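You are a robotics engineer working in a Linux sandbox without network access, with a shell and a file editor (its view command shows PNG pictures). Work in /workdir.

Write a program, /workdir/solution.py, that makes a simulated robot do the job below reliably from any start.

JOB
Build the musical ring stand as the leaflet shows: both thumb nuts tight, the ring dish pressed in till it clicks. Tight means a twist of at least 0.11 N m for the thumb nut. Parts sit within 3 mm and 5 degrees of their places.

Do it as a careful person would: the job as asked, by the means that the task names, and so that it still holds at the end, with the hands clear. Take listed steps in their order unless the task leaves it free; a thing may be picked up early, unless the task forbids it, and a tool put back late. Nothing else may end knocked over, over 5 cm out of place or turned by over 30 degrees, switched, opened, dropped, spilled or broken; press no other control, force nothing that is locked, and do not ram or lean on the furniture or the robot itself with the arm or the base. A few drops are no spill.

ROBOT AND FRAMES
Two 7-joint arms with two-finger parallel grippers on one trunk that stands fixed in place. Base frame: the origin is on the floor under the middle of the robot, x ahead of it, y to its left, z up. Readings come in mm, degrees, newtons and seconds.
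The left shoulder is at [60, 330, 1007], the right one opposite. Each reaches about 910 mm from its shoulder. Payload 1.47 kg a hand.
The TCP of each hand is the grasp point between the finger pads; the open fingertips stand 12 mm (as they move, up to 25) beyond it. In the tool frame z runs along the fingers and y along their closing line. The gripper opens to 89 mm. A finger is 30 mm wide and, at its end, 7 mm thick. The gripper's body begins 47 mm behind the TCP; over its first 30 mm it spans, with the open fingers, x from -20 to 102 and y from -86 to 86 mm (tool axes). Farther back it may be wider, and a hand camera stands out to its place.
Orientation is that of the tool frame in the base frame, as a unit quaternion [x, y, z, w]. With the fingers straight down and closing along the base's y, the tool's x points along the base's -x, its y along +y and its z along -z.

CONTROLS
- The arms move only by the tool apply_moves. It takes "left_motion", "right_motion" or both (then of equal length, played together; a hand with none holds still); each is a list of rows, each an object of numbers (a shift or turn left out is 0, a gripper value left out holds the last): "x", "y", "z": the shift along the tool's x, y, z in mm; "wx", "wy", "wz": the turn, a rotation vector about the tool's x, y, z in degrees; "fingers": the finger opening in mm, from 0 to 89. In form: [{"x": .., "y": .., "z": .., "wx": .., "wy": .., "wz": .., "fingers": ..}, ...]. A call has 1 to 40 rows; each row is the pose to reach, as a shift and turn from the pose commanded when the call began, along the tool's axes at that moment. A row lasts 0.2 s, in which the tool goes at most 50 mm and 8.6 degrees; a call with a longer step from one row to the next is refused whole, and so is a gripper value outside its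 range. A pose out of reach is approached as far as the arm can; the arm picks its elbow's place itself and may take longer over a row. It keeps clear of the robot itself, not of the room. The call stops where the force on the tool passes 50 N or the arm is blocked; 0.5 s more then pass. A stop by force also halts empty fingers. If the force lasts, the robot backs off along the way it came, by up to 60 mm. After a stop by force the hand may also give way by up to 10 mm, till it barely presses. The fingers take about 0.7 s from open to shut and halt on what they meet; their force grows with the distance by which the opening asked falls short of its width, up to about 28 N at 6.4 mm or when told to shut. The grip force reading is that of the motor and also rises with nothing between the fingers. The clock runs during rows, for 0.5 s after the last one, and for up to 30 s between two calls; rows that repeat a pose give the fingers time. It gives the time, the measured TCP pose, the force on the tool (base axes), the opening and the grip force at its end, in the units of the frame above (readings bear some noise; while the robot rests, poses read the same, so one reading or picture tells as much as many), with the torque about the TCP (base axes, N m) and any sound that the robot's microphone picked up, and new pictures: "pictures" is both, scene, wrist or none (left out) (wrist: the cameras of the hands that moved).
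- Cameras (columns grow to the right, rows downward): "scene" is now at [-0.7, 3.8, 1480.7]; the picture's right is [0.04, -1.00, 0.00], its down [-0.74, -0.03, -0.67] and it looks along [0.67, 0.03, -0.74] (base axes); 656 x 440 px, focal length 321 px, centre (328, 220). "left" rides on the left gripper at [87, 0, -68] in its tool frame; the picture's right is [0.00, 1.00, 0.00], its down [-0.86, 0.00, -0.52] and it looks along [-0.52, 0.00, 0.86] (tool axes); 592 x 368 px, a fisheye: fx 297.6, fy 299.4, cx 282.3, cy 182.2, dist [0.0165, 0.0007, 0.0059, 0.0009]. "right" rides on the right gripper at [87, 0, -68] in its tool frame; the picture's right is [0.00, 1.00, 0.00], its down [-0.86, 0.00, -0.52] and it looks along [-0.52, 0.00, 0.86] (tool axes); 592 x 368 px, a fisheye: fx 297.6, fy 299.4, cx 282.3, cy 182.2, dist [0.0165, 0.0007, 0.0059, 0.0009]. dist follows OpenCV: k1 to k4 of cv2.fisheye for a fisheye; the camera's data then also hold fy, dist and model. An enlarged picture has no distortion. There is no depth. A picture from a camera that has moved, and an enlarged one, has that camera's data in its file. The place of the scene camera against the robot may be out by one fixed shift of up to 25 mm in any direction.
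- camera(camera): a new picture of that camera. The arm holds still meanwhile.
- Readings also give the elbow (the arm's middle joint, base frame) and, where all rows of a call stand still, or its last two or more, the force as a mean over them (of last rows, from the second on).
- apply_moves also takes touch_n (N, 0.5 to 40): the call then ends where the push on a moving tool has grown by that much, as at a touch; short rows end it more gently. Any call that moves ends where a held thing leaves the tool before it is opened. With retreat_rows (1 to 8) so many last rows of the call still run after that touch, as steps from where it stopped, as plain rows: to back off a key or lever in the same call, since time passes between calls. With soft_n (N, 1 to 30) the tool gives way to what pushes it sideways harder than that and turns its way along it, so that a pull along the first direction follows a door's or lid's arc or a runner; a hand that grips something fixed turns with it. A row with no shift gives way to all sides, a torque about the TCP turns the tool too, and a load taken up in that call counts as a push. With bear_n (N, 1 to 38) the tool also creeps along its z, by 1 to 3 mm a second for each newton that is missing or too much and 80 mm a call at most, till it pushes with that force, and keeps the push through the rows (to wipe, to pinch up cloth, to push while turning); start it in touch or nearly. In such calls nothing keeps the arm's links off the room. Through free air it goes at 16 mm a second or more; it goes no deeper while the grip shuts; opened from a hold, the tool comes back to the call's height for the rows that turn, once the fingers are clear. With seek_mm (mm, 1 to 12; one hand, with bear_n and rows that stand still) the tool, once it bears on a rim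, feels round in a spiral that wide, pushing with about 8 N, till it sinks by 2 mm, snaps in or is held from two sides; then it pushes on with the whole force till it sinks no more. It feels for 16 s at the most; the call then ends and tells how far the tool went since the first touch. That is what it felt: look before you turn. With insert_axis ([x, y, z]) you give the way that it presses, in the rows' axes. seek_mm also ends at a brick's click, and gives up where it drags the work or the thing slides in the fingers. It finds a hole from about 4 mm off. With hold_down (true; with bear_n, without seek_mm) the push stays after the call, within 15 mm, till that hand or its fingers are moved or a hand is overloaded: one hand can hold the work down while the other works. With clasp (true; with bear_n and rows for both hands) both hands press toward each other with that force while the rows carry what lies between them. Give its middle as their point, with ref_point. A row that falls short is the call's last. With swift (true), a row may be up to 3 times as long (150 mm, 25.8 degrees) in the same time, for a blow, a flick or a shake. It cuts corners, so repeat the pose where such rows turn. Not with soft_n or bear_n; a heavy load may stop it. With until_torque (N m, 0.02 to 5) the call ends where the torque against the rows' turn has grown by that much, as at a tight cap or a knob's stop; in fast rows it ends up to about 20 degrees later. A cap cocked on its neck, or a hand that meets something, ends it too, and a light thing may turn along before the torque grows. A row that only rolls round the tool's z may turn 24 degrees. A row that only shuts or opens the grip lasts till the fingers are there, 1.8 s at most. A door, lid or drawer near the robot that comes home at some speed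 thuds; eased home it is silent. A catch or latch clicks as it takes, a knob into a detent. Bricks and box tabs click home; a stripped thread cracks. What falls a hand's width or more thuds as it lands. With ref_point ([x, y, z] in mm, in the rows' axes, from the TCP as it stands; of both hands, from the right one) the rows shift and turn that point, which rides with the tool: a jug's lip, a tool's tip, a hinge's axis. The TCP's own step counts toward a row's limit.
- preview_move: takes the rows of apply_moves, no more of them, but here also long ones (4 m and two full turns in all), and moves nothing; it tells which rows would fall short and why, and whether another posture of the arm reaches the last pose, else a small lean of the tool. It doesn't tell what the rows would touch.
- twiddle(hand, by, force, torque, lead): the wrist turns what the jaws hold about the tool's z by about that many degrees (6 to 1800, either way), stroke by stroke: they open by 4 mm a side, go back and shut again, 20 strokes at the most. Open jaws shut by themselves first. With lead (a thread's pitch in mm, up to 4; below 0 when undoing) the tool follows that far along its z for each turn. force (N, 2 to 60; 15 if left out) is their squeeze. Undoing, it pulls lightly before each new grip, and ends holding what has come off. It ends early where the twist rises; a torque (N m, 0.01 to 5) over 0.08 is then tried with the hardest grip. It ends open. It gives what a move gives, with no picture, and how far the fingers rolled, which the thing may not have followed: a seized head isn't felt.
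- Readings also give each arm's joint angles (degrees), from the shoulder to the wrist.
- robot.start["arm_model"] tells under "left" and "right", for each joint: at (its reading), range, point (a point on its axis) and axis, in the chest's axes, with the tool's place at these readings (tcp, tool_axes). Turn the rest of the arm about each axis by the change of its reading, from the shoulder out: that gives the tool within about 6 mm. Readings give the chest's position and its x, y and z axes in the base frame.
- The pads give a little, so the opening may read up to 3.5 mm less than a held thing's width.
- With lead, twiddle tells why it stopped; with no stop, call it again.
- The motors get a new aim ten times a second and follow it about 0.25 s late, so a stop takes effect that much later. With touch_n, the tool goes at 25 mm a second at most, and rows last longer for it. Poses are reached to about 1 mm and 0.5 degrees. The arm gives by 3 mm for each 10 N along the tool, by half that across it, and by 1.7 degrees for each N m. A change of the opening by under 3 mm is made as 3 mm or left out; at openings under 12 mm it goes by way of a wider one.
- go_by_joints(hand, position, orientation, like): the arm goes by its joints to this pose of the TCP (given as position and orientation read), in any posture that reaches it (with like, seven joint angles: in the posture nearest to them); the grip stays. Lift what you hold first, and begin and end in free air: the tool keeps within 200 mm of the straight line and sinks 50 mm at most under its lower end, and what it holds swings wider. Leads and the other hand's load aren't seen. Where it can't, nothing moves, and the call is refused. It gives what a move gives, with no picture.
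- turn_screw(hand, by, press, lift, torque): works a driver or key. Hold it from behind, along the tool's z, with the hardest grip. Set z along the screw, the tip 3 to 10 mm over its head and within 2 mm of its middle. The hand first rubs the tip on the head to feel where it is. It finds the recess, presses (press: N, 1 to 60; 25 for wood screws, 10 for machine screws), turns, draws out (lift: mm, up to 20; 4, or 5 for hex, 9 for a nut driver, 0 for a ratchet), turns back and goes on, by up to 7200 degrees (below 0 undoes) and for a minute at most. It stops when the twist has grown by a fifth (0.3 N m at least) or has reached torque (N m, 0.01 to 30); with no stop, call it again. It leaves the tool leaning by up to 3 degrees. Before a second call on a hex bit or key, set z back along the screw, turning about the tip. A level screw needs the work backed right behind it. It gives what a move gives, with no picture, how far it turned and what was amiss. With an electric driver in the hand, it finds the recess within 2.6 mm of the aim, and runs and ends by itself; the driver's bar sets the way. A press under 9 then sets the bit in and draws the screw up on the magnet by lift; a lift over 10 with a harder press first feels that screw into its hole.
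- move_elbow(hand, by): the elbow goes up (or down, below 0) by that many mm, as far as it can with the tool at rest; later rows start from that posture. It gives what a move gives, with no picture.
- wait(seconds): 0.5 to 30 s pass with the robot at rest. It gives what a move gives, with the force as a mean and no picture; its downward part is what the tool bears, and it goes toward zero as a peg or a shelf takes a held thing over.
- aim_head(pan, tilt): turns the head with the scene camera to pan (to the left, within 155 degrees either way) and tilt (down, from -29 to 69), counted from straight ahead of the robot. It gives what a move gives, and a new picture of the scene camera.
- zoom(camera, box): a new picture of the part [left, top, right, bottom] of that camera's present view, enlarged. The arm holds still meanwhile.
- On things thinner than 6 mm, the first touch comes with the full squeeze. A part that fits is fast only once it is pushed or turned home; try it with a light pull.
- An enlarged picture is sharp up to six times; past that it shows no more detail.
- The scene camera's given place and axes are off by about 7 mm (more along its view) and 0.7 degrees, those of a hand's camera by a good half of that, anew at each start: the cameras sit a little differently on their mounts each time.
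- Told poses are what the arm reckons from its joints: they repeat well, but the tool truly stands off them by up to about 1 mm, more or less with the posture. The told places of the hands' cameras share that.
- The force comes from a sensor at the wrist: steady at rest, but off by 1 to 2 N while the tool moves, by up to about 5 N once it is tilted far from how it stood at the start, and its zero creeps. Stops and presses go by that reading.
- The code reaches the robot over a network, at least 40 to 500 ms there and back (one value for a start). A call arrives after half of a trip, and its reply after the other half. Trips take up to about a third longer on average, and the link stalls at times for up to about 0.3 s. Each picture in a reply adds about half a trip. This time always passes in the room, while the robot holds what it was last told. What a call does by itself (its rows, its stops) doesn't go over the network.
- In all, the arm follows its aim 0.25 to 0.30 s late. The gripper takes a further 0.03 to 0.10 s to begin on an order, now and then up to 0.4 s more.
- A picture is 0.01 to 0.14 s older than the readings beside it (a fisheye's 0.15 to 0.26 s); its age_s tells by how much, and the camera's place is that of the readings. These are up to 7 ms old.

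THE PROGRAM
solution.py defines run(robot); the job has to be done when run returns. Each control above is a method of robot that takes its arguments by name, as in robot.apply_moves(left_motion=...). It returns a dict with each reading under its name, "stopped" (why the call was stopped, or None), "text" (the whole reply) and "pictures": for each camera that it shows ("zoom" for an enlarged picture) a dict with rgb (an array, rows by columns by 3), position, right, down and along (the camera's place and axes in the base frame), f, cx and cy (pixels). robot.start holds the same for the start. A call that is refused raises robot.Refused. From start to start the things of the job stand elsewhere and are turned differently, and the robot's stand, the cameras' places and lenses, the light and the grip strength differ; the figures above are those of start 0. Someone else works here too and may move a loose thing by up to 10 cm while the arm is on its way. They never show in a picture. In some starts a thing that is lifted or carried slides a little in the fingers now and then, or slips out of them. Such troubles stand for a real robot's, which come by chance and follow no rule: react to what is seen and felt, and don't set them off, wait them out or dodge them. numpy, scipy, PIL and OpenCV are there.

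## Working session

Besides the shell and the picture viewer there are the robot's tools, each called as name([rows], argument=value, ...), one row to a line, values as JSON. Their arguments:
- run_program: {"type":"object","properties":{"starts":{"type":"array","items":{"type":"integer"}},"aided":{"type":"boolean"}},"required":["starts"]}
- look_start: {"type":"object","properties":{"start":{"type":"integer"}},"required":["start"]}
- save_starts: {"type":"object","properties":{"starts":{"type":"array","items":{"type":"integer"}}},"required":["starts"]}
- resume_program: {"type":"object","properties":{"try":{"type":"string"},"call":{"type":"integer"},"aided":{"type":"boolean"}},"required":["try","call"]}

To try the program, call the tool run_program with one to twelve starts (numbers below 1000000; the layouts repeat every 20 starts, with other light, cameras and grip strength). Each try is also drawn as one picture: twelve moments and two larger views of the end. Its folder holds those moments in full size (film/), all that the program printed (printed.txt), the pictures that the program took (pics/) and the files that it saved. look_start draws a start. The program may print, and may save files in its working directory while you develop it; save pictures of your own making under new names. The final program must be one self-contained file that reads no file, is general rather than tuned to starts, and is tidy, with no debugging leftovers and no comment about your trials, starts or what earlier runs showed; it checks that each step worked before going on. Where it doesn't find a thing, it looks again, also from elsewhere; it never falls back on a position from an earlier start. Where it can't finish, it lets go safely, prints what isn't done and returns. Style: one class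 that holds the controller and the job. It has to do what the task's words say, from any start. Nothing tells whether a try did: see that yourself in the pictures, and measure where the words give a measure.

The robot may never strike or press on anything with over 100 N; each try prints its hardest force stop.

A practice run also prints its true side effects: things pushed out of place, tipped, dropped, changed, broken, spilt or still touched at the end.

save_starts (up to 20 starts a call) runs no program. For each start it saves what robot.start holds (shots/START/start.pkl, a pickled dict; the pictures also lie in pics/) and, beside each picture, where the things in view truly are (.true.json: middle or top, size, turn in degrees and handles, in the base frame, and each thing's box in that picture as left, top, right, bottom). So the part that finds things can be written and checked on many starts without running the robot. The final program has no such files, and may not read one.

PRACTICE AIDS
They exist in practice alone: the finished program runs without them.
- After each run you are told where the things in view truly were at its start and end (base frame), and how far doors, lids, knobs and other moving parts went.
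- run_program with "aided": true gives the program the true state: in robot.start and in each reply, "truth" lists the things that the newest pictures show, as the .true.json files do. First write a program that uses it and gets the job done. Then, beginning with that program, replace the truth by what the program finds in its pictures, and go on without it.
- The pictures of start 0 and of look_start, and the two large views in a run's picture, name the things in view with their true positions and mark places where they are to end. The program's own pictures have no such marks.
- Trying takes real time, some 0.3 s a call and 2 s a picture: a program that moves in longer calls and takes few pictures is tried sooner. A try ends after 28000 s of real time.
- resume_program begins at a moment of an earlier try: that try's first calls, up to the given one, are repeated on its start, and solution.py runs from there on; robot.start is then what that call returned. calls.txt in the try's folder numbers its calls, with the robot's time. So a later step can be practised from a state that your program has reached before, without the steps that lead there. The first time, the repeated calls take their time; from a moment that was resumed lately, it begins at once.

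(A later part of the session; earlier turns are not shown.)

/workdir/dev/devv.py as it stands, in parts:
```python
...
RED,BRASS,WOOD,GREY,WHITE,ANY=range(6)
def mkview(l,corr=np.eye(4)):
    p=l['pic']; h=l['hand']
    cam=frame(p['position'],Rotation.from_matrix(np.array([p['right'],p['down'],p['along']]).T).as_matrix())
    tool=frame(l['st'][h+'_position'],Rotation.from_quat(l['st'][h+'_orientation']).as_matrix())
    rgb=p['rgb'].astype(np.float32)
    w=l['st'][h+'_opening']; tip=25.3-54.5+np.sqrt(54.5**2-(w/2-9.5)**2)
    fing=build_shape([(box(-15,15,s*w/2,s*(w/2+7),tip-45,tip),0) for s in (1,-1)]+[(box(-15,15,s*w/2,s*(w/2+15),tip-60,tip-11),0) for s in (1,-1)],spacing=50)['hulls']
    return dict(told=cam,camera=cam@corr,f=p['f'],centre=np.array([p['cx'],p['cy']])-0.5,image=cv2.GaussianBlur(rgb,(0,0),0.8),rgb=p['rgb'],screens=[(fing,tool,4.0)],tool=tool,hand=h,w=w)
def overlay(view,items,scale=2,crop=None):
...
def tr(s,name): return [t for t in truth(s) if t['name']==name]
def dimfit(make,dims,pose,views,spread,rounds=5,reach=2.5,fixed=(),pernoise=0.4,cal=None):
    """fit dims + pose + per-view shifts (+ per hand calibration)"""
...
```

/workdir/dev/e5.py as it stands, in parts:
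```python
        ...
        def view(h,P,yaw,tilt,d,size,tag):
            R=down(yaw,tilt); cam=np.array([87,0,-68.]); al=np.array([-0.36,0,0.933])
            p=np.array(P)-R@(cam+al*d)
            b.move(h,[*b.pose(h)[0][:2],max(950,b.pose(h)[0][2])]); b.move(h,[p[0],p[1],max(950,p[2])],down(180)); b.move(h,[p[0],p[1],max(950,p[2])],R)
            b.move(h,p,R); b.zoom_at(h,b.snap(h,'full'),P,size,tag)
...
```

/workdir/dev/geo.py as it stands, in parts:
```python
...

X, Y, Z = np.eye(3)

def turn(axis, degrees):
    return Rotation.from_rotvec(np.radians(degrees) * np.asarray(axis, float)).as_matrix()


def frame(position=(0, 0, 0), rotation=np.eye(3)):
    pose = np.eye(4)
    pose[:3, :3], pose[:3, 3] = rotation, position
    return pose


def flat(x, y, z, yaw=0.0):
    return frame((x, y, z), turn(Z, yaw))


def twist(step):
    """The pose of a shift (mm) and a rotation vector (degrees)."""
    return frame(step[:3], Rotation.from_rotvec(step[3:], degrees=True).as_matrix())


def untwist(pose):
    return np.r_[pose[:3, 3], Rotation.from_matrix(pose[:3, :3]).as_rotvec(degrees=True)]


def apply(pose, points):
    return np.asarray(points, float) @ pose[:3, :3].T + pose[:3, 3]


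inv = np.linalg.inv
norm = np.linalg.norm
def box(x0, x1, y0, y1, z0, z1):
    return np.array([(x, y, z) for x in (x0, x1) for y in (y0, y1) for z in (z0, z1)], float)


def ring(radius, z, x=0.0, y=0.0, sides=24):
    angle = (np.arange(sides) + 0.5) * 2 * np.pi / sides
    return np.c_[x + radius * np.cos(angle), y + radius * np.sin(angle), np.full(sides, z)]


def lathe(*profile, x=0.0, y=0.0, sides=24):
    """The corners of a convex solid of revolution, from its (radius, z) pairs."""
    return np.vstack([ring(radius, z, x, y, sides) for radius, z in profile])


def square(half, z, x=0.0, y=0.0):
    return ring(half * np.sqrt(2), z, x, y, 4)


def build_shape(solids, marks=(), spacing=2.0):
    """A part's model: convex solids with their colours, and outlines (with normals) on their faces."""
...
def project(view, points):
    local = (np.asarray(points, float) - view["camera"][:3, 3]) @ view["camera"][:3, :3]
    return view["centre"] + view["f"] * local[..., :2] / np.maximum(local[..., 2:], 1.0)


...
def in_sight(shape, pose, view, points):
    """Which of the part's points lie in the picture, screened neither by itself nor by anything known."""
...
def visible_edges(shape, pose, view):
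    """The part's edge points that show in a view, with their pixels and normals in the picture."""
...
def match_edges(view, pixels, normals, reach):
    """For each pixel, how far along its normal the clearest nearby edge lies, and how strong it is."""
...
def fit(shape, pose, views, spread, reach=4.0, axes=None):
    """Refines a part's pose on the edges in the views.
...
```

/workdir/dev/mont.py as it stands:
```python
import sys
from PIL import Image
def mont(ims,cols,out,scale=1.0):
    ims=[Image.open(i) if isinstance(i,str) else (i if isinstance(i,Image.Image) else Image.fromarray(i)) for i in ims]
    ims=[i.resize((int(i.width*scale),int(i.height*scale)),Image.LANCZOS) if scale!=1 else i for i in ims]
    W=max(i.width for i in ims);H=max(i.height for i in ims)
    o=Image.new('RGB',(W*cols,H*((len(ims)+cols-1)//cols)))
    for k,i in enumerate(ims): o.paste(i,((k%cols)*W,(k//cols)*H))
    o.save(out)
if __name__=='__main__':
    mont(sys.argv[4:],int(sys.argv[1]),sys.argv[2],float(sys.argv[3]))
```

View /tmp/a.png

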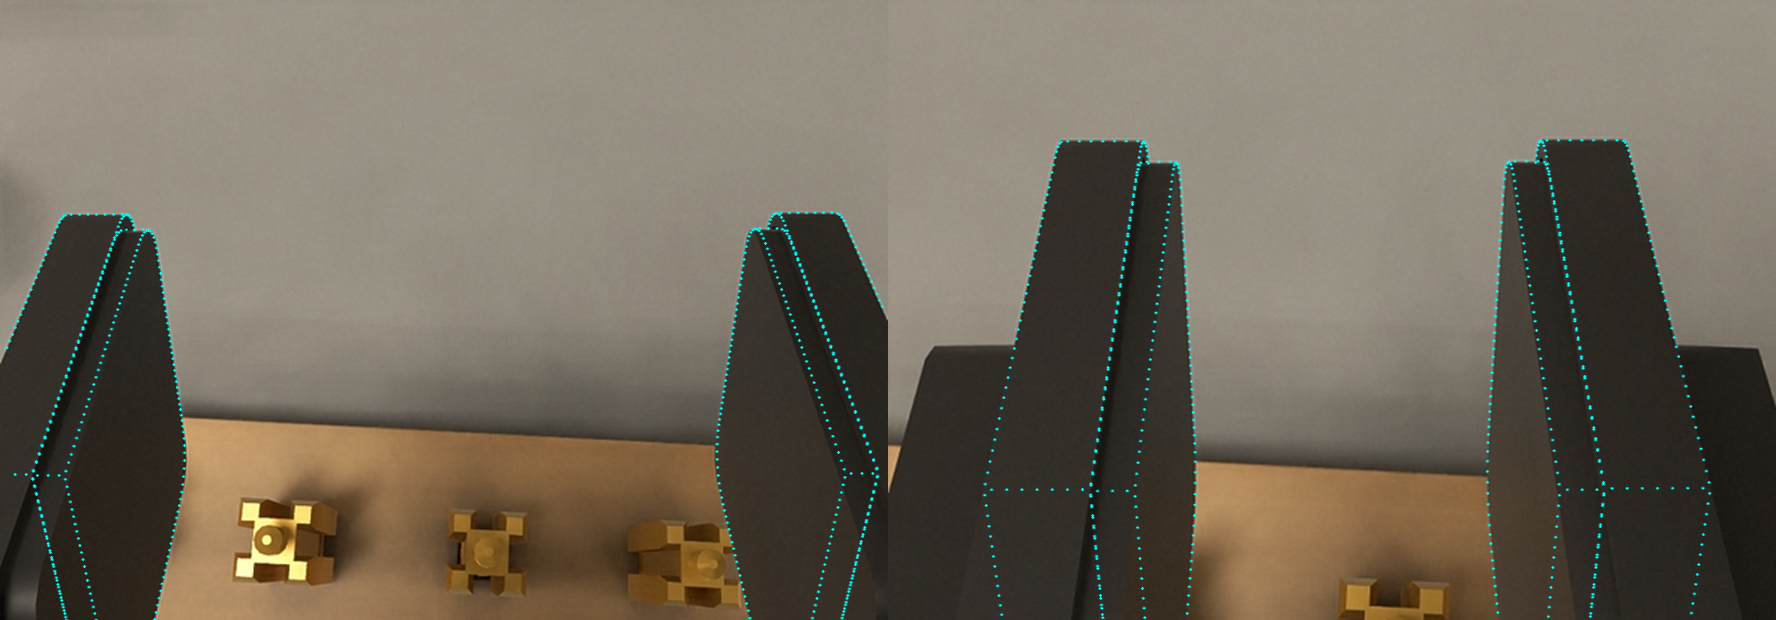

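```bash
cd /workdir/dev && cat >> devv.py <<'EOF'
NOM=frame((87,0,-68),turn(Y,-31.2)@turn(Z,90))
def plate(x0,x1,y0,y1,z0,z1,r):
    a=np.radians(np.linspace(0,90,6)); pts=[]
    for y in (y0,y1):
        pts+=[(x1-r+r*np.cos(t),y,z1-r+r*np.sin(t)) for t in a]+[(x1,y,z0)]
        pts+=[(x0+r-r*np.cos(t),y,z1-r+r*np.sin(t)) for t in a]+[(x0,y,z0)]
    return np.array(pts)
def tipz(w): return 25.3-54.5+np.sqrt(54.5**2-(w/2-9.5)**2)
EOF
cat > /tmp/t.py <<'EOF'
import sys; sys.path.insert(0,'/workdir/dev')
from devv import *
def plinth(d):
    return build_shape([(box(-75,75,-60,60,0,d['h']),RED)]+[(lathe((d['r'],d['h']),(d['r'],33),(d['r']-0.8,34),x=s*d['sx'],sides=16),GREY) for s in (1,-1)],
      [(square(d['a'],d['h'],i*d['hx'],j*d['hy']),Z) for i in(1,-1) for j in (1,-1)],2.5)
sh=plinth(dict(h=22,r=2.5,sx=37,a=5.5,hx=58,hy=43))
def fingers(w):
    tip=tipz(w); g=w/2
    return build_shape([(plate(-15.2,14,s*g,s*(g+2.08),tip-30,tip-1.5,4.6),0) for s in (1,-1)]+[(plate(-15.3,15.3,s*(g+2.08),s*(g+7.04),tip-30,tip,3.9),0) for s in (1,-1)],spacing=0.7)
cals=pickle.load(open('cals.pkl','rb'))
for s in (1,2,17):
    L=pickle.load(open(f'/workdir/runs/006_start{s}/log.pkl','rb'))
    t=tr(s,'wooden plinth')[0]; P=flat(*t['centre'][:2],740,t['yaw'])
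    for h in ('left','right'):
        vs=[mkview(l,cals[s][h]) for l in L if l['tag'].startswith('cal') and l['hand']==h]
        m=np.array([untwist(inv(NOM)@inv(v['tool'])@v['told']) for v in vs]); print(s,h,'mount',m.mean(0),m.std(0))
        F=[fit(sh,P,[v],[3,3,3,1,1,1],reach=3)[0] for v in vs]
        rel=[inv(v['camera'])@f for v,f in zip(vs,F)]
        for use in (5,8):
            def r(x): return np.r_[np.concatenate([untwist(inv(P@twist(x[6:]))@v['tool']@NOM@twist(x[:6])@q)*[1,1,1,3,3,3] for v,q in zip(vs[:use],rel)]),x[8]*(1 if use==5 else .1)]
            o=least_squares(r,np.zeros(12)); print('  ',use,o.x[:6],o.x[6:],'rms',np.sqrt((o.fun[:-1].reshape(-1,6)**2).mean(0)))
EOF
time python3 /tmp/t.py
```

```text
1 left mount [ 0.11  0.19  0.91  0.06 -0.07  0.02] [0.64 0.27 0.41 0.07 0.15 0.14]
   5 [23.95  3.99 -1.15  0.49 -7.22 12.56] [ -0.28  -0.64  -0.    -0.06   0.04 -14.09] rms [0.25 0.3  0.49 0.41 0.81 0.44]
   8 [ 2.29  0.84 -1.97  0.56  0.17  0.2 ] [-0.11 -0.58 -0.86 -0.03 -0.    0.31] rms [0.27 0.34 0.49 0.4  0.89 0.4 ]
1 right mount [-0.07  0.43 -0.03  0.06 -0.03  0.07] [0.42 0.18 0.27 0.06 0.08 0.08]
   5 [ 31.15   9.38   8.72   0.03 -12.04  20.05] [  0.15  -0.46   0.     0.    -0.1  -22.9 ] rms [0.19 0.38 0.3  0.29 0.54 0.24]
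   8 [-0.87  3.64  6.2   0.07  0.07  0.07] [ 0.15 -0.4  -0.82  0.01 -0.12  0.48] rms [0.26 0.26 0.29 0.22 0.52 0.21]
2 left mount [-0.11 -0.02  0.67  0.06 -0.03  0.13] [0.67 0.47 0.85 0.09 0.1  0.06]
   5 [-44.31  10.23  11.63  -0.21  15.09 -24.91] [ 0.14  0.71  0.   -0.01 -0.04 29.61] rms [0.24 0.4  0.37 0.19 0.2  0.3 ]
   8 [-3.94 -0.66  5.94 -0.18  0.15 -0.29] [ 0.58  0.55 -0.92 -0.01 -0.    0.83] rms [0.38 0.52 0.89 0.25 0.28 0.35]
2 right mount [-0.04  0.53  0.03  0.05 -0.03  0.11] [0.64 0.34 0.43 0.07 0.1  0.09]
   5 [-33.38   7.95   3.28   0.11  11.93 -19.64] [ 1.36 -0.28  0.    0.04 -0.02 23.68] rms [0.34 0.3  0.33 0.17 0.24 0.37]
   8 [ 0.18  2.09  0.57  0.12 -0.07  0.15] [ 1.06 -0.69 -0.57  0.05  0.07  0.54] rms [0.43 0.5  0.44 0.22 0.44 0.31]
17 left mount [-0.18  0.13  0.88  0.08 -0.02  0.03] [0.62 0.5  0.32 0.09 0.06 0.12]
   5 [-30.08   4.89   0.03   0.19  10.88 -17.85] [-0.46 -0.14  0.    0.02  0.04 21.1 ] rms [0.25 0.25 0.13 0.35 0.4  0.36]
   8 [ 1.37 -0.06 -1.62  0.25  0.09 -0.02] [-0.59 -0.06 -1.15  0.06  0.08  0.26] rms [0.2  0.39 0.18 0.32 0.51 0.32]
17 right mount [0.04 0.44 0.06 0.04 0.02 0.05] [0.31 0.25 0.37 0.07 0.11 0.1 ]
   5 [-6.29 -0.05  0.81 -0.22  1.26 -2.33] [ 0.76  0.52  0.01  0.04 -0.05  2.98] rms [0.26 0.11 0.23 0.3  0.5  0.18]
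   8 [-2.06 -0.1   1.17 -0.14 -0.16 -0.01] [ 0.79  0.56 -0.47  0.02  0.03  0.28] rms [0.22 0.29 0.29 0.36 0.54 0.16]
real	0m2.001s
user	0m1.985s
sys	0m0.196s
```

```bash
cd /workdir/dev && python3 - <<'EOF'
s=open('/tmp/t.py').read()
s=s[:s.index('        for use in')]+'''        for nm,B in (('tool',[v['tool']@NOM for v in vs]),('told',[v['told'] for v in vs])):
            def r(x): return np.concatenate([untwist(inv(P@twist(x[6:]))@b@twist(x[:6])@q)*[1,1,1,3,3,3] for b,q in zip(B,rel)])
            o=least_squares(r,np.zeros(12)); print('  ',nm,o.x[:6],o.x[6:],'rms',np.sqrt((o.fun.reshape(-1,6)**2).mean(0)))
        if s==1 and h=='left':
            for v,mm,l in zip(vs,m,[l for l in L if l['tag'].startswith('cal') and l['hand']==h]): print(v['told'][:3,3]-apply(v['tool'],NOM[:3,3]),mm,l['st'][h+'_joint angles'])
'''
open('/tmp/t.py','w').write(s)
EOF
python3 /tmp/t.py | grep -v mount
```

```text
   tool [ 2.29  0.84 -1.96  0.56  0.17  0.2 ] [-0.11 -0.58 -0.87 -0.03 -0.    0.31] rms [0.26 0.34 0.49 0.4  0.89 0.4 ]
   told [ 2.58  0.33 -2.23  0.47  0.15  0.36] [ 0.   -0.14 -1.58 -0.08 -0.03  0.11] rms [0.3  0.34 0.35 0.43 0.85 0.24]
[-0.22  0.03 -0.44] [ 0.2  -0.14  0.43  0.02 -0.07  0.05] [-2.2, 15.0, 30.5, 112.6, -9.4, 54.6, -36.9]
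[ 0.51 -0.49 -0.3 ] [-0.7  -0.09  0.3   0.11  0.01 -0.04] [-12.5, 17.1, 41.8, 112.2, -13.7, 55.6, -104.4]
[-0.54 -0.84 -0.73] [ 0.84  0.08  0.9   0.08 -0.12  0.19] [5.2, 14.2, 22.5, 112.4, -6.6, 54.8, 31.0]
[-0.76 -0.42 -0.46] [-0.56  0.33  0.73  0.09  0.13 -0.01] [12.8, 13.4, 14.3, 112.6, -3.9, 54.4, 98.8]
[ 0.28 -0.87 -0.61] [-0.49  0.34  0.93  0.17 -0.14  0.25] [20.1, 13.1, 6.4, 112.7, -1.7, 54.2, 167.4]
[-0.47 -0.07 -1.69] [ 0.26  0.51  1.66  0.05  0.05 -0.08] [8.1, -5.0, 17.9, 160.8, -3.2, -11.2, 4.9]
[-0.11 -0.01 -1.37] [ 0.1   0.6   1.23  0.08 -0.02 -0.01] [8.7, 28.1, -21.2, 149.6, -69.3, -62.5, 8.9]
[-0.61 -1.28 -0.82] [ 1.22 -0.09  1.1  -0.09 -0.41 -0.22] [-20.3, 43.9, 57.5, 88.4, -27.0, 79.1, 45.8]
   tool [-0.87  3.63  6.21  0.07  0.07  0.07] [ 0.15 -0.4  -0.82  0.01 -0.12  0.48] rms [0.26 0.27 0.29 0.22 0.52 0.21]
   told [-0.63  3.06  6.64  0.01  0.06  0.12] [ 0.03 -0.14 -1.27  0.04 -0.1   0.34] rms [0.15 0.26 0.29 0.31 0.46 0.22]
   tool [-3.94 -0.66  5.95 -0.18  0.15 -0.29] [ 0.58  0.55 -0.93 -0.01 -0.    0.83] rms [0.38 0.52 0.89 0.25 0.28 0.35]
   told [-3.83 -0.94  5.63 -0.26  0.09 -0.2 ] [ 1.08  1.11 -1.42  0.02  0.01  0.58] rms [0.22 0.34 0.35 0.23 0.4  0.25]
   tool [ 0.18  2.08  0.57  0.12 -0.07  0.15] [ 1.06 -0.69 -0.58  0.05  0.07  0.54] rms [0.43 0.5  0.44 0.22 0.44 0.31]
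   told [ 0.34  1.39  0.58  0.05 -0.07  0.16] [ 1.41 -0.76 -0.62 -0.02  0.07  0.4 ] rms [0.21 0.24 0.34 0.2  0.49 0.12]
   tool [ 1.37 -0.06 -1.61  0.25  0.09 -0.02] [-0.59 -0.07 -1.16  0.06  0.08  0.26] rms [0.2  0.39 0.18 0.32 0.51 0.32]
   told [ 1.51 -0.57 -2.02  0.18  0.11  0.03] [ 0.13 -0.37 -1.73 -0.04  0.07  0.17] rms [0.45 0.28 0.14 0.29 0.5  0.2 ]
   tool [-2.06 -0.1   1.17 -0.14 -0.16 -0.01] [ 0.8   0.56 -0.47  0.02  0.03  0.28] rms [0.22 0.29 0.29 0.36 0.54 0.16]
   told [-2.07 -0.39  0.64 -0.19 -0.17  0.03] [ 0.88  0.31  0.09 -0.09  0.    0.18] rms [0.19 0.13 0.2  0.35 0.53 0.26]
```

```bash
cd /workdir/dev && cat > /tmp/t.py <<'EOF'
import sys; sys.path.insert(0,'/workdir/dev')
from devv import *
from scipy.spatial import cKDTree
BA={(1,'left'):[2.58,0.33,-2.23,0.47,0.15,0.36],(1,'right'):[-0.63,3.06,6.64,0.01,0.06,0.12],(2,'left'):[-3.83,-0.94,5.63,-0.26,0.09,-0.2],(2,'right'):[0.34,1.39,0.58,0.05,-0.07,0.16],(17,'left'):[1.51,-0.57,-2.02,0.18,0.11,0.03],(17,'right'):[-2.07,-0.39,0.64,-0.19,-0.17,0.03]}
def fingers(d,w):
    tip=d['t%d'%round(w,-1)]; g=w/2
    return build_shape([(plate(d['x0']-d['xp'],d['x0']+d['xp'],s*g,s*(g+d['tp']),tip-30,tip-d['dp'],d['rp']),0) for s in (1,-1)]+[(plate(d['x0']-d['xb'],d['x0']+d['xb'],s*(g+d['tp']),s*(g+d['tb']),tip-30,tip,d['rb']),0) for s in (1,-1)],spacing=0.7)
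D=dict(t90=12.4,t50=23,t20=25.3,x0=0,xp=14.5,tp=2,dp=1.5,rp=4.5,xb=15.5,tb=7,rb=4)
V=[];keys=[]
for s in (1,2,17):
    for l in pickle.load(open(f'/workdir/runs/007_start{s}/log.pkl','rb')):
        if l['tag']=='fingers':
            v=mkview(l); v['screens']=[]; v['key']=(s,l['hand']); V.append(v)
            v['lin']=v['image']; v['image']=cv2.GaussianBlur(v['rgb'].astype(np.float32),(0,0),1.2)
            if v['key'] not in keys: keys.append(v['key'])
K=list(D); x=np.zeros(len(K)+6*len(keys)); d0=np.array([D[k] for k in K])
cache={}
def unp(x):
    out=[]
    for v in V:
        k=(tuple(x[:len(K)]),v['w'])
        if k not in cache: cache[k]=fingers(dict(zip(K,d0+x[:len(K)])),v['w'])
        j=len(K)+6*keys.index(v['key'])
        out.append((cache[k],{**v,'camera':NOM@twist(np.array(BA[v['key']]))@twist(x[j:j+6]*[1,1,1,.15,.15,.15])}))
    return out
for span in (14,10,8,6,4,2.5,2):
    obs=[]
    for sh,v in unp(x):
        pts,px,n=visible_edges(sh,np.eye(4),v); g,s=match_edges(v,px,n,span); ok=(s>(12 if span>8 else 2.2))&(pts[:,2]>sh['corners'][:,2].max()-28)
        obs.append((sh['edges'][cKDTree(sh['edges'][:,:3]).query(pts[ok])[1]],px[ok]+g[ok,None]*n[ok],n[ok]))
    def res(x):
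        out=[]
        for (sh,v),(e0,px,n) in zip(unp(x),obs):
            f=lambda e:np.c_[e[:,:3],3*np.abs(e[:,3:6]),3*(e[:,6:9]+e[:,9:12])]
            e=sh['edges'][cKDTree(f(sh['edges'])).query(f(e0))[1]]
            p=e[:,:3]+e[:,3:6]*((e0[:,:3]-e[:,:3])*e[:,3:6]).sum(1)[:,None]
            out.append(((project(v,p)-px)*n).sum(1)/(0.3*span))
        return np.r_[np.concatenate(out),x[:len(K)]*.5,x[len(K):]*2]
    for it in range(2):
      r0=res(x); J=np.stack([(res(x+0.02*e)-r0)/0.02 for e in np.eye(len(x))],1); m=len(r0)-len(x); st=np.zeros(len(x))
      for k in range(8):
        w=np.ones(len(r0)); w[:m]=1/(1+(r0+J@st)[:m]**2); st=-np.linalg.solve((J.T*w)@J,(J.T*w)@r0)
      x=x+st
print(dict(zip(K,(d0+x[:len(K)]).round(2).tolist())),np.median(np.abs(res(x)[:m]))*.6)
print(keys);print(x[len(K):].reshape(-1,6)*[1,1,1,.15,.15,.15])
sh,v=unp(x)[1]; v['rgb']=np.clip(v['rgb']*2.5,0,255).astype(np.uint8)
mont([overlay(v,[(sh,np.eye(4))],2)[250:950,:400],cv2.resize(v['rgb'],None,fx=2,fy=2)[250:950,:400]],2,'/tmp/a.png')
EOF
time python3 /tmp/t.py
```

```text
{'t90': 11.79, 't50': 22.49, 't20': 24.8, 'x0': 1.26, 'xp': 14.64, 'tp': 2.06, 'dp': 1.48, 'rp': 2.8, 'xb': 15.78, 'tb': 7.03, 'rb': 3.94} 0.2631262477481156
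[(1, 'right'), (1, 'left'), (2, 'right'), (2, 'left'), (17, 'right'), (17, 'left')]
[[-0.25  0.12 -0.49  0.11  0.03  0.  ]
 [-0.83 -0.28  0.46  0.11  0.2  -0.2 ]
 [-0.19 -0.08 -0.07  0.    0.03  0.13]
 [-0.29 -0.34  0.3   0.03  0.04  0.12]
 [ 0.08  0.25  0.01  0.19 -0.03  0.06]
 [ 0.07  0.3  -0.09  0.19 -0.08  0.21]]
real	1m7.732s
user	1m8.838s
sys	0m0.518s
```

View /tmp/a.png

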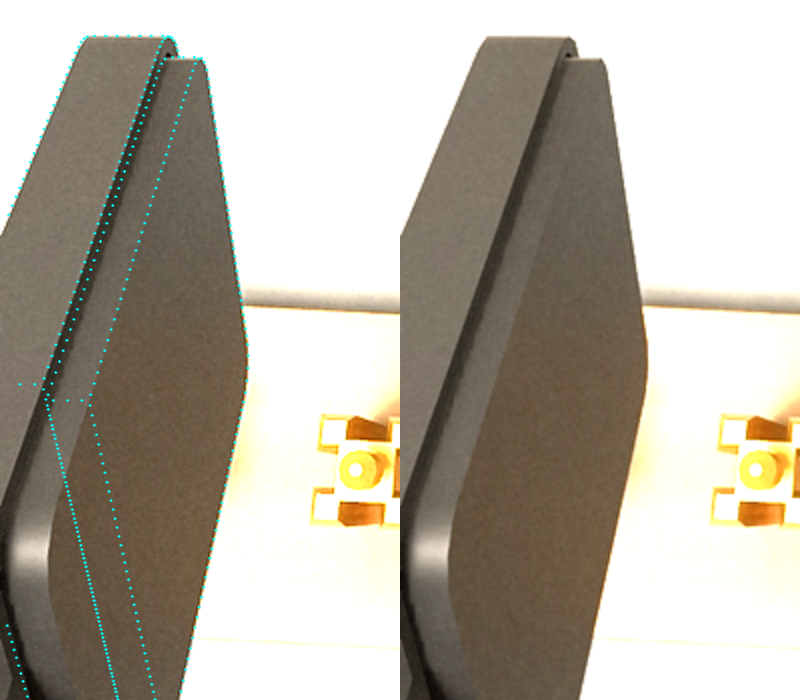

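```bash
cd /workdir/dev
cat >> geo.py <<'EOF'


def colour_maps(image, white):
    """How well each pixel suits each of the colours, from -1 to 1."""
    balanced = image / white
    red, green, blue = np.moveaxis(balanced, 2, 0)
    warmth = (red - blue) / (red + 0.04)
    hue = (green - blue) / np.maximum(red - blue, 1e-3)
    light = green / max(np.median(green[np.abs(warmth) < 0.15]) if (np.abs(warmth) < 0.15).any() else 1.0, 0.05)

    def ramp(value, low, high):
        return np.clip(2 * (value - low) / (high - low) - 1, -1, 1)

    maps = {RED: np.minimum(ramp(warmth, 0.1, 0.3), ramp(hue, 0.5, 0.38)),
            BRASS: np.minimum(ramp(warmth, 0.25, 0.5), ramp(hue, 0.42, 0.56)),
            WOOD: np.minimum(ramp(warmth, 0.15, 0.35), ramp(hue, 0.36, 0.48)),
            GREY: ramp(warmth, 0.35, 0.15),
            WHITE: np.minimum(ramp(warmth, 0.4, 0.2), ramp(light, 0.7, 1.25)),
            CLEAR: np.zeros_like(warmth)}
    return np.stack([maps[colour] for colour in sorted(maps)]).astype(np.float32)


def edge_maps(image, blur):
    """How near each pixel is to an edge, for eight directions of the edge's normal."""
    across, down = (cv2.Sobel(image, cv2.CV_32F, dx, 1 - dx, scale=0.125) for dx in (1, 0))
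    whole = np.sqrt((across ** 2 + down ** 2).sum(axis=2)) + 1e-6
    kernel = cv2.getStructuringElement(cv2.MORPH_ELLIPSE, (2 * round(blur * 0.6) + 1,) * 2)
    maps = []
    for angle in np.arange(8) * np.pi / 8:
        aligned = norm(across * np.float32(np.cos(angle)) + down * np.float32(np.sin(angle)), axis=2) / whole
        maps.append(cv2.GaussianBlur(cv2.dilate(np.clip(whole / 5 - 0.3, 0, 1) * aligned ** 8, kernel), (0, 0), blur * 0.6))
    return np.stack(maps)


def visible_faces(shape, pose, view):
    """The pixels and colours of the part's face points that show in a view."""
    faces = shape["faces"]
    sight = apply(inv(pose), view["camera"][:3, 3]) - faces[:, :3]
    faces = faces[((faces[:, 3:6] * sight).sum(axis=1) > 0.3 * norm(sight, axis=1)) & (faces[:, 6] != CLEAR)]
    faces = faces[::max(1, len(faces) // 200)]
    faces = faces[in_sight(shape, pose, view, faces[:, :3])]
    return project(view, apply(pose, faces[:, :3])), faces[:, 6].astype(int)


def look_up(maps, layers, pixels):
    columns = np.clip(np.rint(pixels[..., 0]).astype(int), 0, maps.shape[2] - 1)
    rows = np.clip(np.rint(pixels[..., 1]).astype(int), 0, maps.shape[1] - 1)
    return maps[layers, rows, columns]


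def colour_agreement(shape, pose, view):
    pixels, colours = visible_faces(shape, pose, view)
    return look_up(view["colours"], colours, pixels).mean() if len(pixels) else 0.0


def sweep(shape, poses, view, shifts, slack):
    """Tries each pose at each shift (mm), and gives the best shift of each, the best poses first."""
    middle = apply(poses[0], shape["corners"].mean(axis=0))
    blur = max(1, round(slack * view["f"] / norm(middle - view["camera"][:3, 3])))
    if blur not in view["edge maps"]:
        view["edge maps"][blur] = edge_maps(view["image"], blur)
    moves = (project(view, middle + shifts) - project(view, middle))[:, None]
    ranked = []
    for pose in poses:
        _, pixels, normals = visible_edges(shape, pose, view)
        spots, colours = visible_faces(shape, pose, view)
        if len(pixels) < 20 or not len(spots):
            continue
        some = slice(None, None, max(1, len(pixels) // 200))
        layers = np.rint(np.arctan2(normals[some, 1], normals[some, 0]) * 8 / np.pi).astype(int) % 8
        scores = (look_up(view["edge maps"][blur], layers, pixels[some] + moves).mean(axis=1)
                  + 0.4 * look_up(view["colours"], colours, spots + moves).mean(axis=1))
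        ranked.append((scores.max(), frame(shifts[scores.argmax()]) @ pose))
    return sorted(ranked, key=lambda entry: -entry[0])


def grid(radius, step, first=X, second=Y):
    """Shifts that fill a disc in the plane of two directions."""
    line = step * np.arange(-int(radius / step), int(radius / step) + 1)
    return np.array([a * first + b * second for a in line for b in line if np.hypot(a, b) <= radius])
EOF
sed -i 's/^X, Y, Z = np.eye(3)/X, Y, Z = np.eye(3)\nRED, BRASS, WOOD, GREY, WHITE, CLEAR = range(6)/' geo.py
sed -i '/^RED,BRASS/d' devv.py
cat >> devv.py <<'EOF'
def prep(v,white=None):
    if white is None:
        px=v['image'].reshape(-1,3); px=px[(px[:,1]>70)&((px[:,0]-px[:,2])/(px[:,0]+1)<0.3)]; white=np.median(px,0)
    v['colours']=colour_maps(v['image'],white.astype(np.float32)); v['edge maps']={}; v['white']=white
    return v
EOF
cat > /tmp/t.py <<'EOF'
import sys; sys.path.insert(0,'/workdir/dev')
from devv import *
cals=pickle.load(open('cals.pkl','rb'))
L=pickle.load(open('/workdir/runs/007_start1/log.pkl','rb'))
def views(tag): return [prep(mkview(l,cals[1][l['hand']])) for l in L if l['tag']==tag]
def nut(d): return build_shape([(lathe((d['R'],d['zs']),(d['R'],d['H'])),BRASS),(lathe((d['r']-.5,0),(d['r'],.5),(d['r'],d['zs'])),BRASS)],[(ring(d['hole'],d['H']),Z)],1.0)
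def dish(d): return build_shape([(lathe((d['rs'],0),(d['rs'],d['z0']),sides=16),GREY),(lathe((d['r0'],d['z0']),(d['R'],d['z1']),(d['R'],d['z2']),sides=48),WHITE),(lathe((d['rc'],d['z2']),(d['rc'],d['z3']),(d['rt'],d['H']-1),(d['rt']-1,d['H'])),WHITE)],[],1.5)
def cover(d): return build_shape([(box(-73,73,-58,58,0,d['h']),RED),(lathe((d['R'],d['h']),(d['R'],d['H']),sides=32),BRASS)],[(ring(d['a'],d['h'],i*d['hx'],j*d['hy'],12),Z) for i in(1,-1) for j in (1,-1)]+[(ring(d['cs'],d['H'],sides=16),Z)],2)
out=[]
def go(name,make,D,poses,spread,rad=8,**kw):
    vs=views(name); sh=make(D)
    P=sweep(sh,poses,vs[0],grid(rad,1.5),2)[0][1]
    P,q=fit(sh,P,vs,spread,reach=4)
    d,sh,P,v2,info=dimfit(make,D,P,vs,spread,rounds=6,reach=3,**kw)
    print(name,d,'\n  ',P[:3,3],'tilt',np.degrees(np.arccos(P[2,2])),'az',np.degrees(np.arctan2(P[1,2],P[0,2])),info['med'],fit(sh,P,v2,spread,reach=1)[1])
    for v in v2[:3]:
        im=overlay(v,[(sh,P)],2,10); k=500/max(im.shape[:2]); out.append(cv2.resize(im,None,fx=k,fy=k,interpolation=cv2.INTER_AREA))
t=tr(1,'thumb nut')[-1]; print(t)
go('thumb nut',nut,dict(R=10.3,zs=15,H=27,r=6.5,hole=4),[flat(*t['centre'],y)@frame(rotation=turn(Y,77))@flat(0,0,-13.5) for y in range(0,360,10)],[2,2,2,5,5,0])
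t=tr(1,'ring dish')[0]; print(t)
go('ring dish',dish,dict(rs=2,z0=74,r0=24,R=27.5,z1=76,z2=80,rc=8,z3=95,rt=4,H=120),[flat(*t['centre'],y)@frame(rotation=turn(Y,121))@flat(0,0,-60) for y in range(0,360,5)],[2,2,2,3,3,0])
t=tr(1,'wooden cover')[0]; print(t)
go('wooden cover',cover,dict(h=8,R=12,H=22,a=3.7,hx=58,hy=43,cs=4.5),[flat(*t['centre'][:2],740,t['yaw'])],[2,2,2,.3,.3,2])
mont(out,3,'/tmp/a.png')
EOF
time python3 /tmp/t.py
```

```text
{'name': 'thumb nut', 'centre': [538.0, -99.0, 750.0], 'size': [21.0, 21.0, 27.0], 'yaw': -77.0, 'tilt': 77, 'foot_top_z': [736.0, 763.0], 'box': [507, 165, 522, 177]}
thumb nut {'R': 10.53, 'zs': 15.89, 'H': 26.94, 'r': 7.05, 'hole': 4.13} 
   [ 541.04 -111.73  746.48] tilt 78.00013569168532 az 102.44980950979797 0.43959479142493946 0.7544757033248082
{'name': 'ring dish', 'centre': [717.0, 58.0, 773.0], 'size': [55.0, 55.0, 120.0], 'yaw': -74.0, 'tilt': 121, 'foot_top_z': [712.0, 834.0], 'box': [513, 232, 560, 260]}
ring dish {'rs': 2.27, 'z0': 68.96, 'r0': 23.49, 'R': 26.8, 'z1': 71.72, 'z2': 75.93, 'rc': 7.23, 'z3': 94.83, 'rt': 3.05, 'H': 114.31} 
   [677.22  89.45 802.49] tilt 118.6258333200775 az -38.97043644593286 0.3865197524504352 0.9381443298969072
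{'name': 'wooden cover', 'centre': [704.0, 373.0, 751.0], 'size': [146.0, 116.0, 22.0], 'yaw': -21.0, 'tilt': 0, 'foot_top_z': [740.0, 762.0], 'box': [573, 196, 617, 249]}
wooden cover {'h': 8.23, 'R': 13.72, 'H': 22.48, 'a': 4.2, 'hx': 58.04, 'hy': 43.06, 'cs': 3.48} 
   [704.03 373.12 739.74] tilt 0.12180789299670079 az 23.416335053141037 0.2722460507684384 0.9440559440559441
real	0m21.838s
user	0m21.741s
sys	0m0.204s
```

View /tmp/a.png

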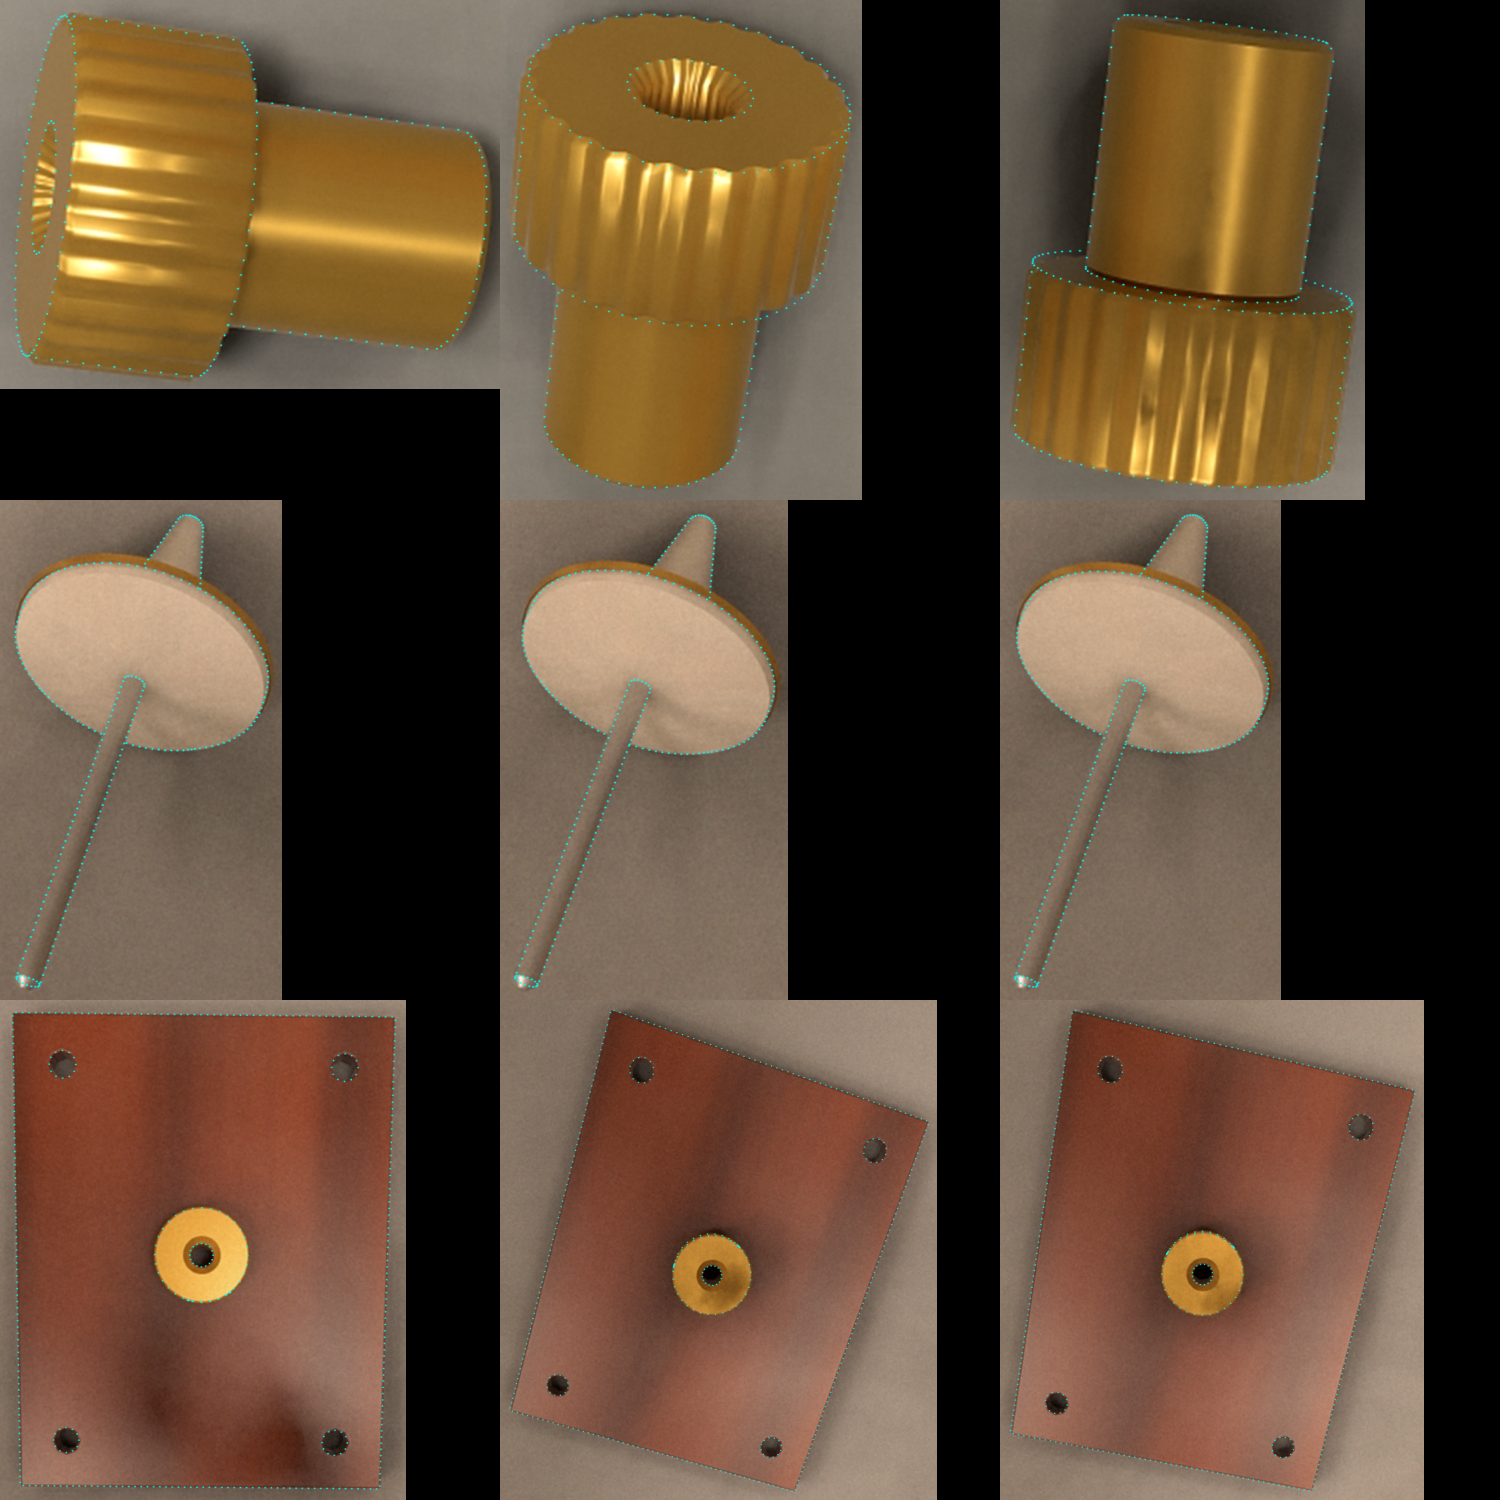

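```bash
cd /workdir/dev
python3 - <<'EOF'
s=open('/tmp/t.py').read()
s=s[:s.index("t=tr(1,'thumb nut')")]+'''
def dish(d): return build_shape([(lathe((d['rs'],0),(d['rs'],d['z0']),sides=16),GREY),(lathe((d['r0'],d['z0']),(d['R1'],d['z1']),sides=48),WHITE),(lathe((27.5,d['z1']),(27.5,d['z2']),sides=48),BRASS),(lathe((d['rc'],d['z2']),(d['rc'],d['z3']),(d['rt'],119),(d['rt']-1,120)),WHITE)],[],1.5)
def movement(d):
    drum=apply(frame((0,d['dy'],d['dz']),turn(Y,90)),lathe((d['dr'],d['d0']),(d['dr'],d['d1']),sides=16))
    return build_shape([(box(-46,46,-d['ew'],d['ew'],0,d['eh']),GREY),(box(-d['bx'],d['bx'],-21,21,0,d['bh']),GREY),(lathe((d['sr'],d['bh']),(d['sr'],d['sh']),sides=16),BRASS),(drum,BRASS),
      (lathe((d['kr'],d['bh']),(d['kr'],d['kh']),x=d['kx'],y=d['ky'],sides=16),GREY),(box(d['c0'],d['c1'],d['cy0'],d['cy1'],d['bh'],d['ch']),GREY)],
      [(ring(d['a'],d['eh'],s*37,0,12),Z) for s in (1,-1)]+[(ring(2.9,d['ch']+0.8,s*d['sx'],d['sy'],12),Z) for s in (1,-1)],1.2)
def pillar(d):
    posts=[(np.vstack([box(i*d['g'],i*8.5,j*d['g'],j*8.5,10,d['z1']),box(i*d['g2'],i*d['o2'],j*d['g2'],j*d['o2'],d['z1'],d['z2'])]),BRASS) for i in (1,-1) for j in (1,-1)]
    return build_shape(posts+[(box(-d['c'],d['c'],-d['c'],d['c'],10,d['z2']),BRASS),(lathe((d['r'],d['z2']),(d['r'],d['z3']),(d['rt'],77),sides=16),BRASS)],[],1.2)
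t=tr(1,'music movement')[0]; print(t)
go('music movement',movement,dict(ew=10,eh=3,bx=23,bh=8,sr=6,sh=19,dy=13,dz=14,dr=5,d0=-10,d1=20,kr=6.5,kh=19,kx=-16,ky=13,c0=-20,c1=20,cy0=-20,cy1=-8,ch=13,a=3.5,sx=11,sy=-14),[flat(*t['centre'][:2],740,y) for y in range(0,360,5)],[2,2,1,.3,.3,3])
t=tr(1,'pillar')[-1]; print(t)
go('pillar',pillar,dict(g=2.8,z1=62,g2=4.5,o2=8,z2=66,c=5,r=3,z3=74,rt=1),[flat(*t['centre'][:2],764,t['yaw'])],[2,2,1,1,1,3],rad=2)
L=pickle.load(open('/workdir/runs/003_start0/log.pkl','rb'))
def views(tag): return [prep(mkview(l)) for l in L if l['tag']==tag and 'dist' not in l['pic']]
t=tr(0,'ring dish')[0]; print(t)
vs=views('dish'); D=dict(rs=2.4,z0=72,r0=25,R1=27,z1=76,z2=78,rc=7.7,z3=96,rt=3.2); sh=dish(D)
P=flat(*t['centre'],180)@frame(rotation=turn(Y,121))@flat(0,0,-60)
for v in vs:
    Q=sweep(sh,[P],v,grid(10,1.5),2)[0][1]; Q,q=fit(sh,Q,[v],[4,4,4,3,3,0]); print(q,Q[:3,3],Q[:3,2])
    d,sh2,Q,v2,info=dimfit(dish,D,Q,[v],[3,3,3,3,3,0],rounds=6,reach=2.5); print(d,Q[:3,2])
    im=overlay(v2[0],[(sh2,Q)],2,10); k=500/max(im.shape[:2]); out.append(cv2.resize(im,None,fx=k,fy=k,interpolation=cv2.INTER_AREA))
mont(out,4,'/tmp/a.png')
'''
open('/tmp/t.py','w').write(s)
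EOF
time python3 /tmp/t.py
```

```text
{'name': 'music movement', 'centre': [488.0, -180.0, 749.0], 'size': [92.0, 42.0, 19.0], 'yaw': -155.0, 'tilt': 0, 'foot_top_z': [740.0, 759.0], 'box': [476, 116, 503, 167]}
music movement {'ew': 9.69, 'eh': 0.03, 'bx': 23.51, 'bh': 3.37, 'sr': 5.83, 'sh': 14.4, 'dy': 12.23, 'dz': 12.2, 'dr': 3.9, 'd0': -10.3, 'd1': 22.24, 'kr': 6.44, 'kh': 15.16, 'kx': -16.56, 'ky': 13.51, 'c0': -20.08, 'c1': 21.54, 'cy0': -20.59, 'cy1': -8.61, 'ch': 12.11, 'a': 3.52, 'sx': 10.39, 'sy': -14.83} 
   [ 488.36 -180.08  742.55] tilt 0.21686591573586533 az -54.34186775833635 0.34027747411024706 0.8031640912435615
{'name': 'pillar', 'centre': [638.0, -174.0, 803.0], 'size': [17.0, 17.0, 77.0], 'yaw': -93.0, 'tilt': 0, 'foot_top_z': [764.0, 841.0], 'box': [468, 218, 495, 250]}
pillar {'g': 2.64, 'z1': 61.36, 'g2': 3.82, 'o2': 7.35, 'z2': 64.34, 'c': 4.5, 'r': 2.98, 'z3': 74.1, 'rt': 0.94} 
   [ 637.61 -174.69  766.3 ] tilt 0.027628893963820778 az 40.654136986816106 0.19439799850683404 0.9483500717360115
{'name': 'ring dish', 'centre': [716.0, -313.0, 773.0], 'size': [55.0, 55.0, 120.0], 'yaw': -139.0, 'tilt': 121, 'foot_top_z': [711.0, 835.0], 'box': [437, 205, 474, 279]}
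0.7119047619047619 [ 767.78 -312.33  800.67] [-0.84 -0.03 -0.54]
{'rs': 1.27, 'z0': 71.91, 'r0': 14.52, 'R1': 27.94, 'z1': 78.14, 'z2': 79.9, 'rc': 8.01, 'z3': 96.21, 'rt': 3.29} [-0.86 -0.04 -0.51]
0.6095238095238096 [ 767.91 -310.62  801.03] [-0.87 -0.04 -0.49]
{'rs': 2.44, 'z0': 73.8, 'r0': 26.85, 'R1': 27.29, 'z1': 76.15, 'z2': 77.97, 'rc': 7.88, 'z3': 93.62, 'rt': 2.47} [-0.86 -0.04 -0.51]
real	0m51.499s
user	0m55.163s
sys	0m0.264s
```

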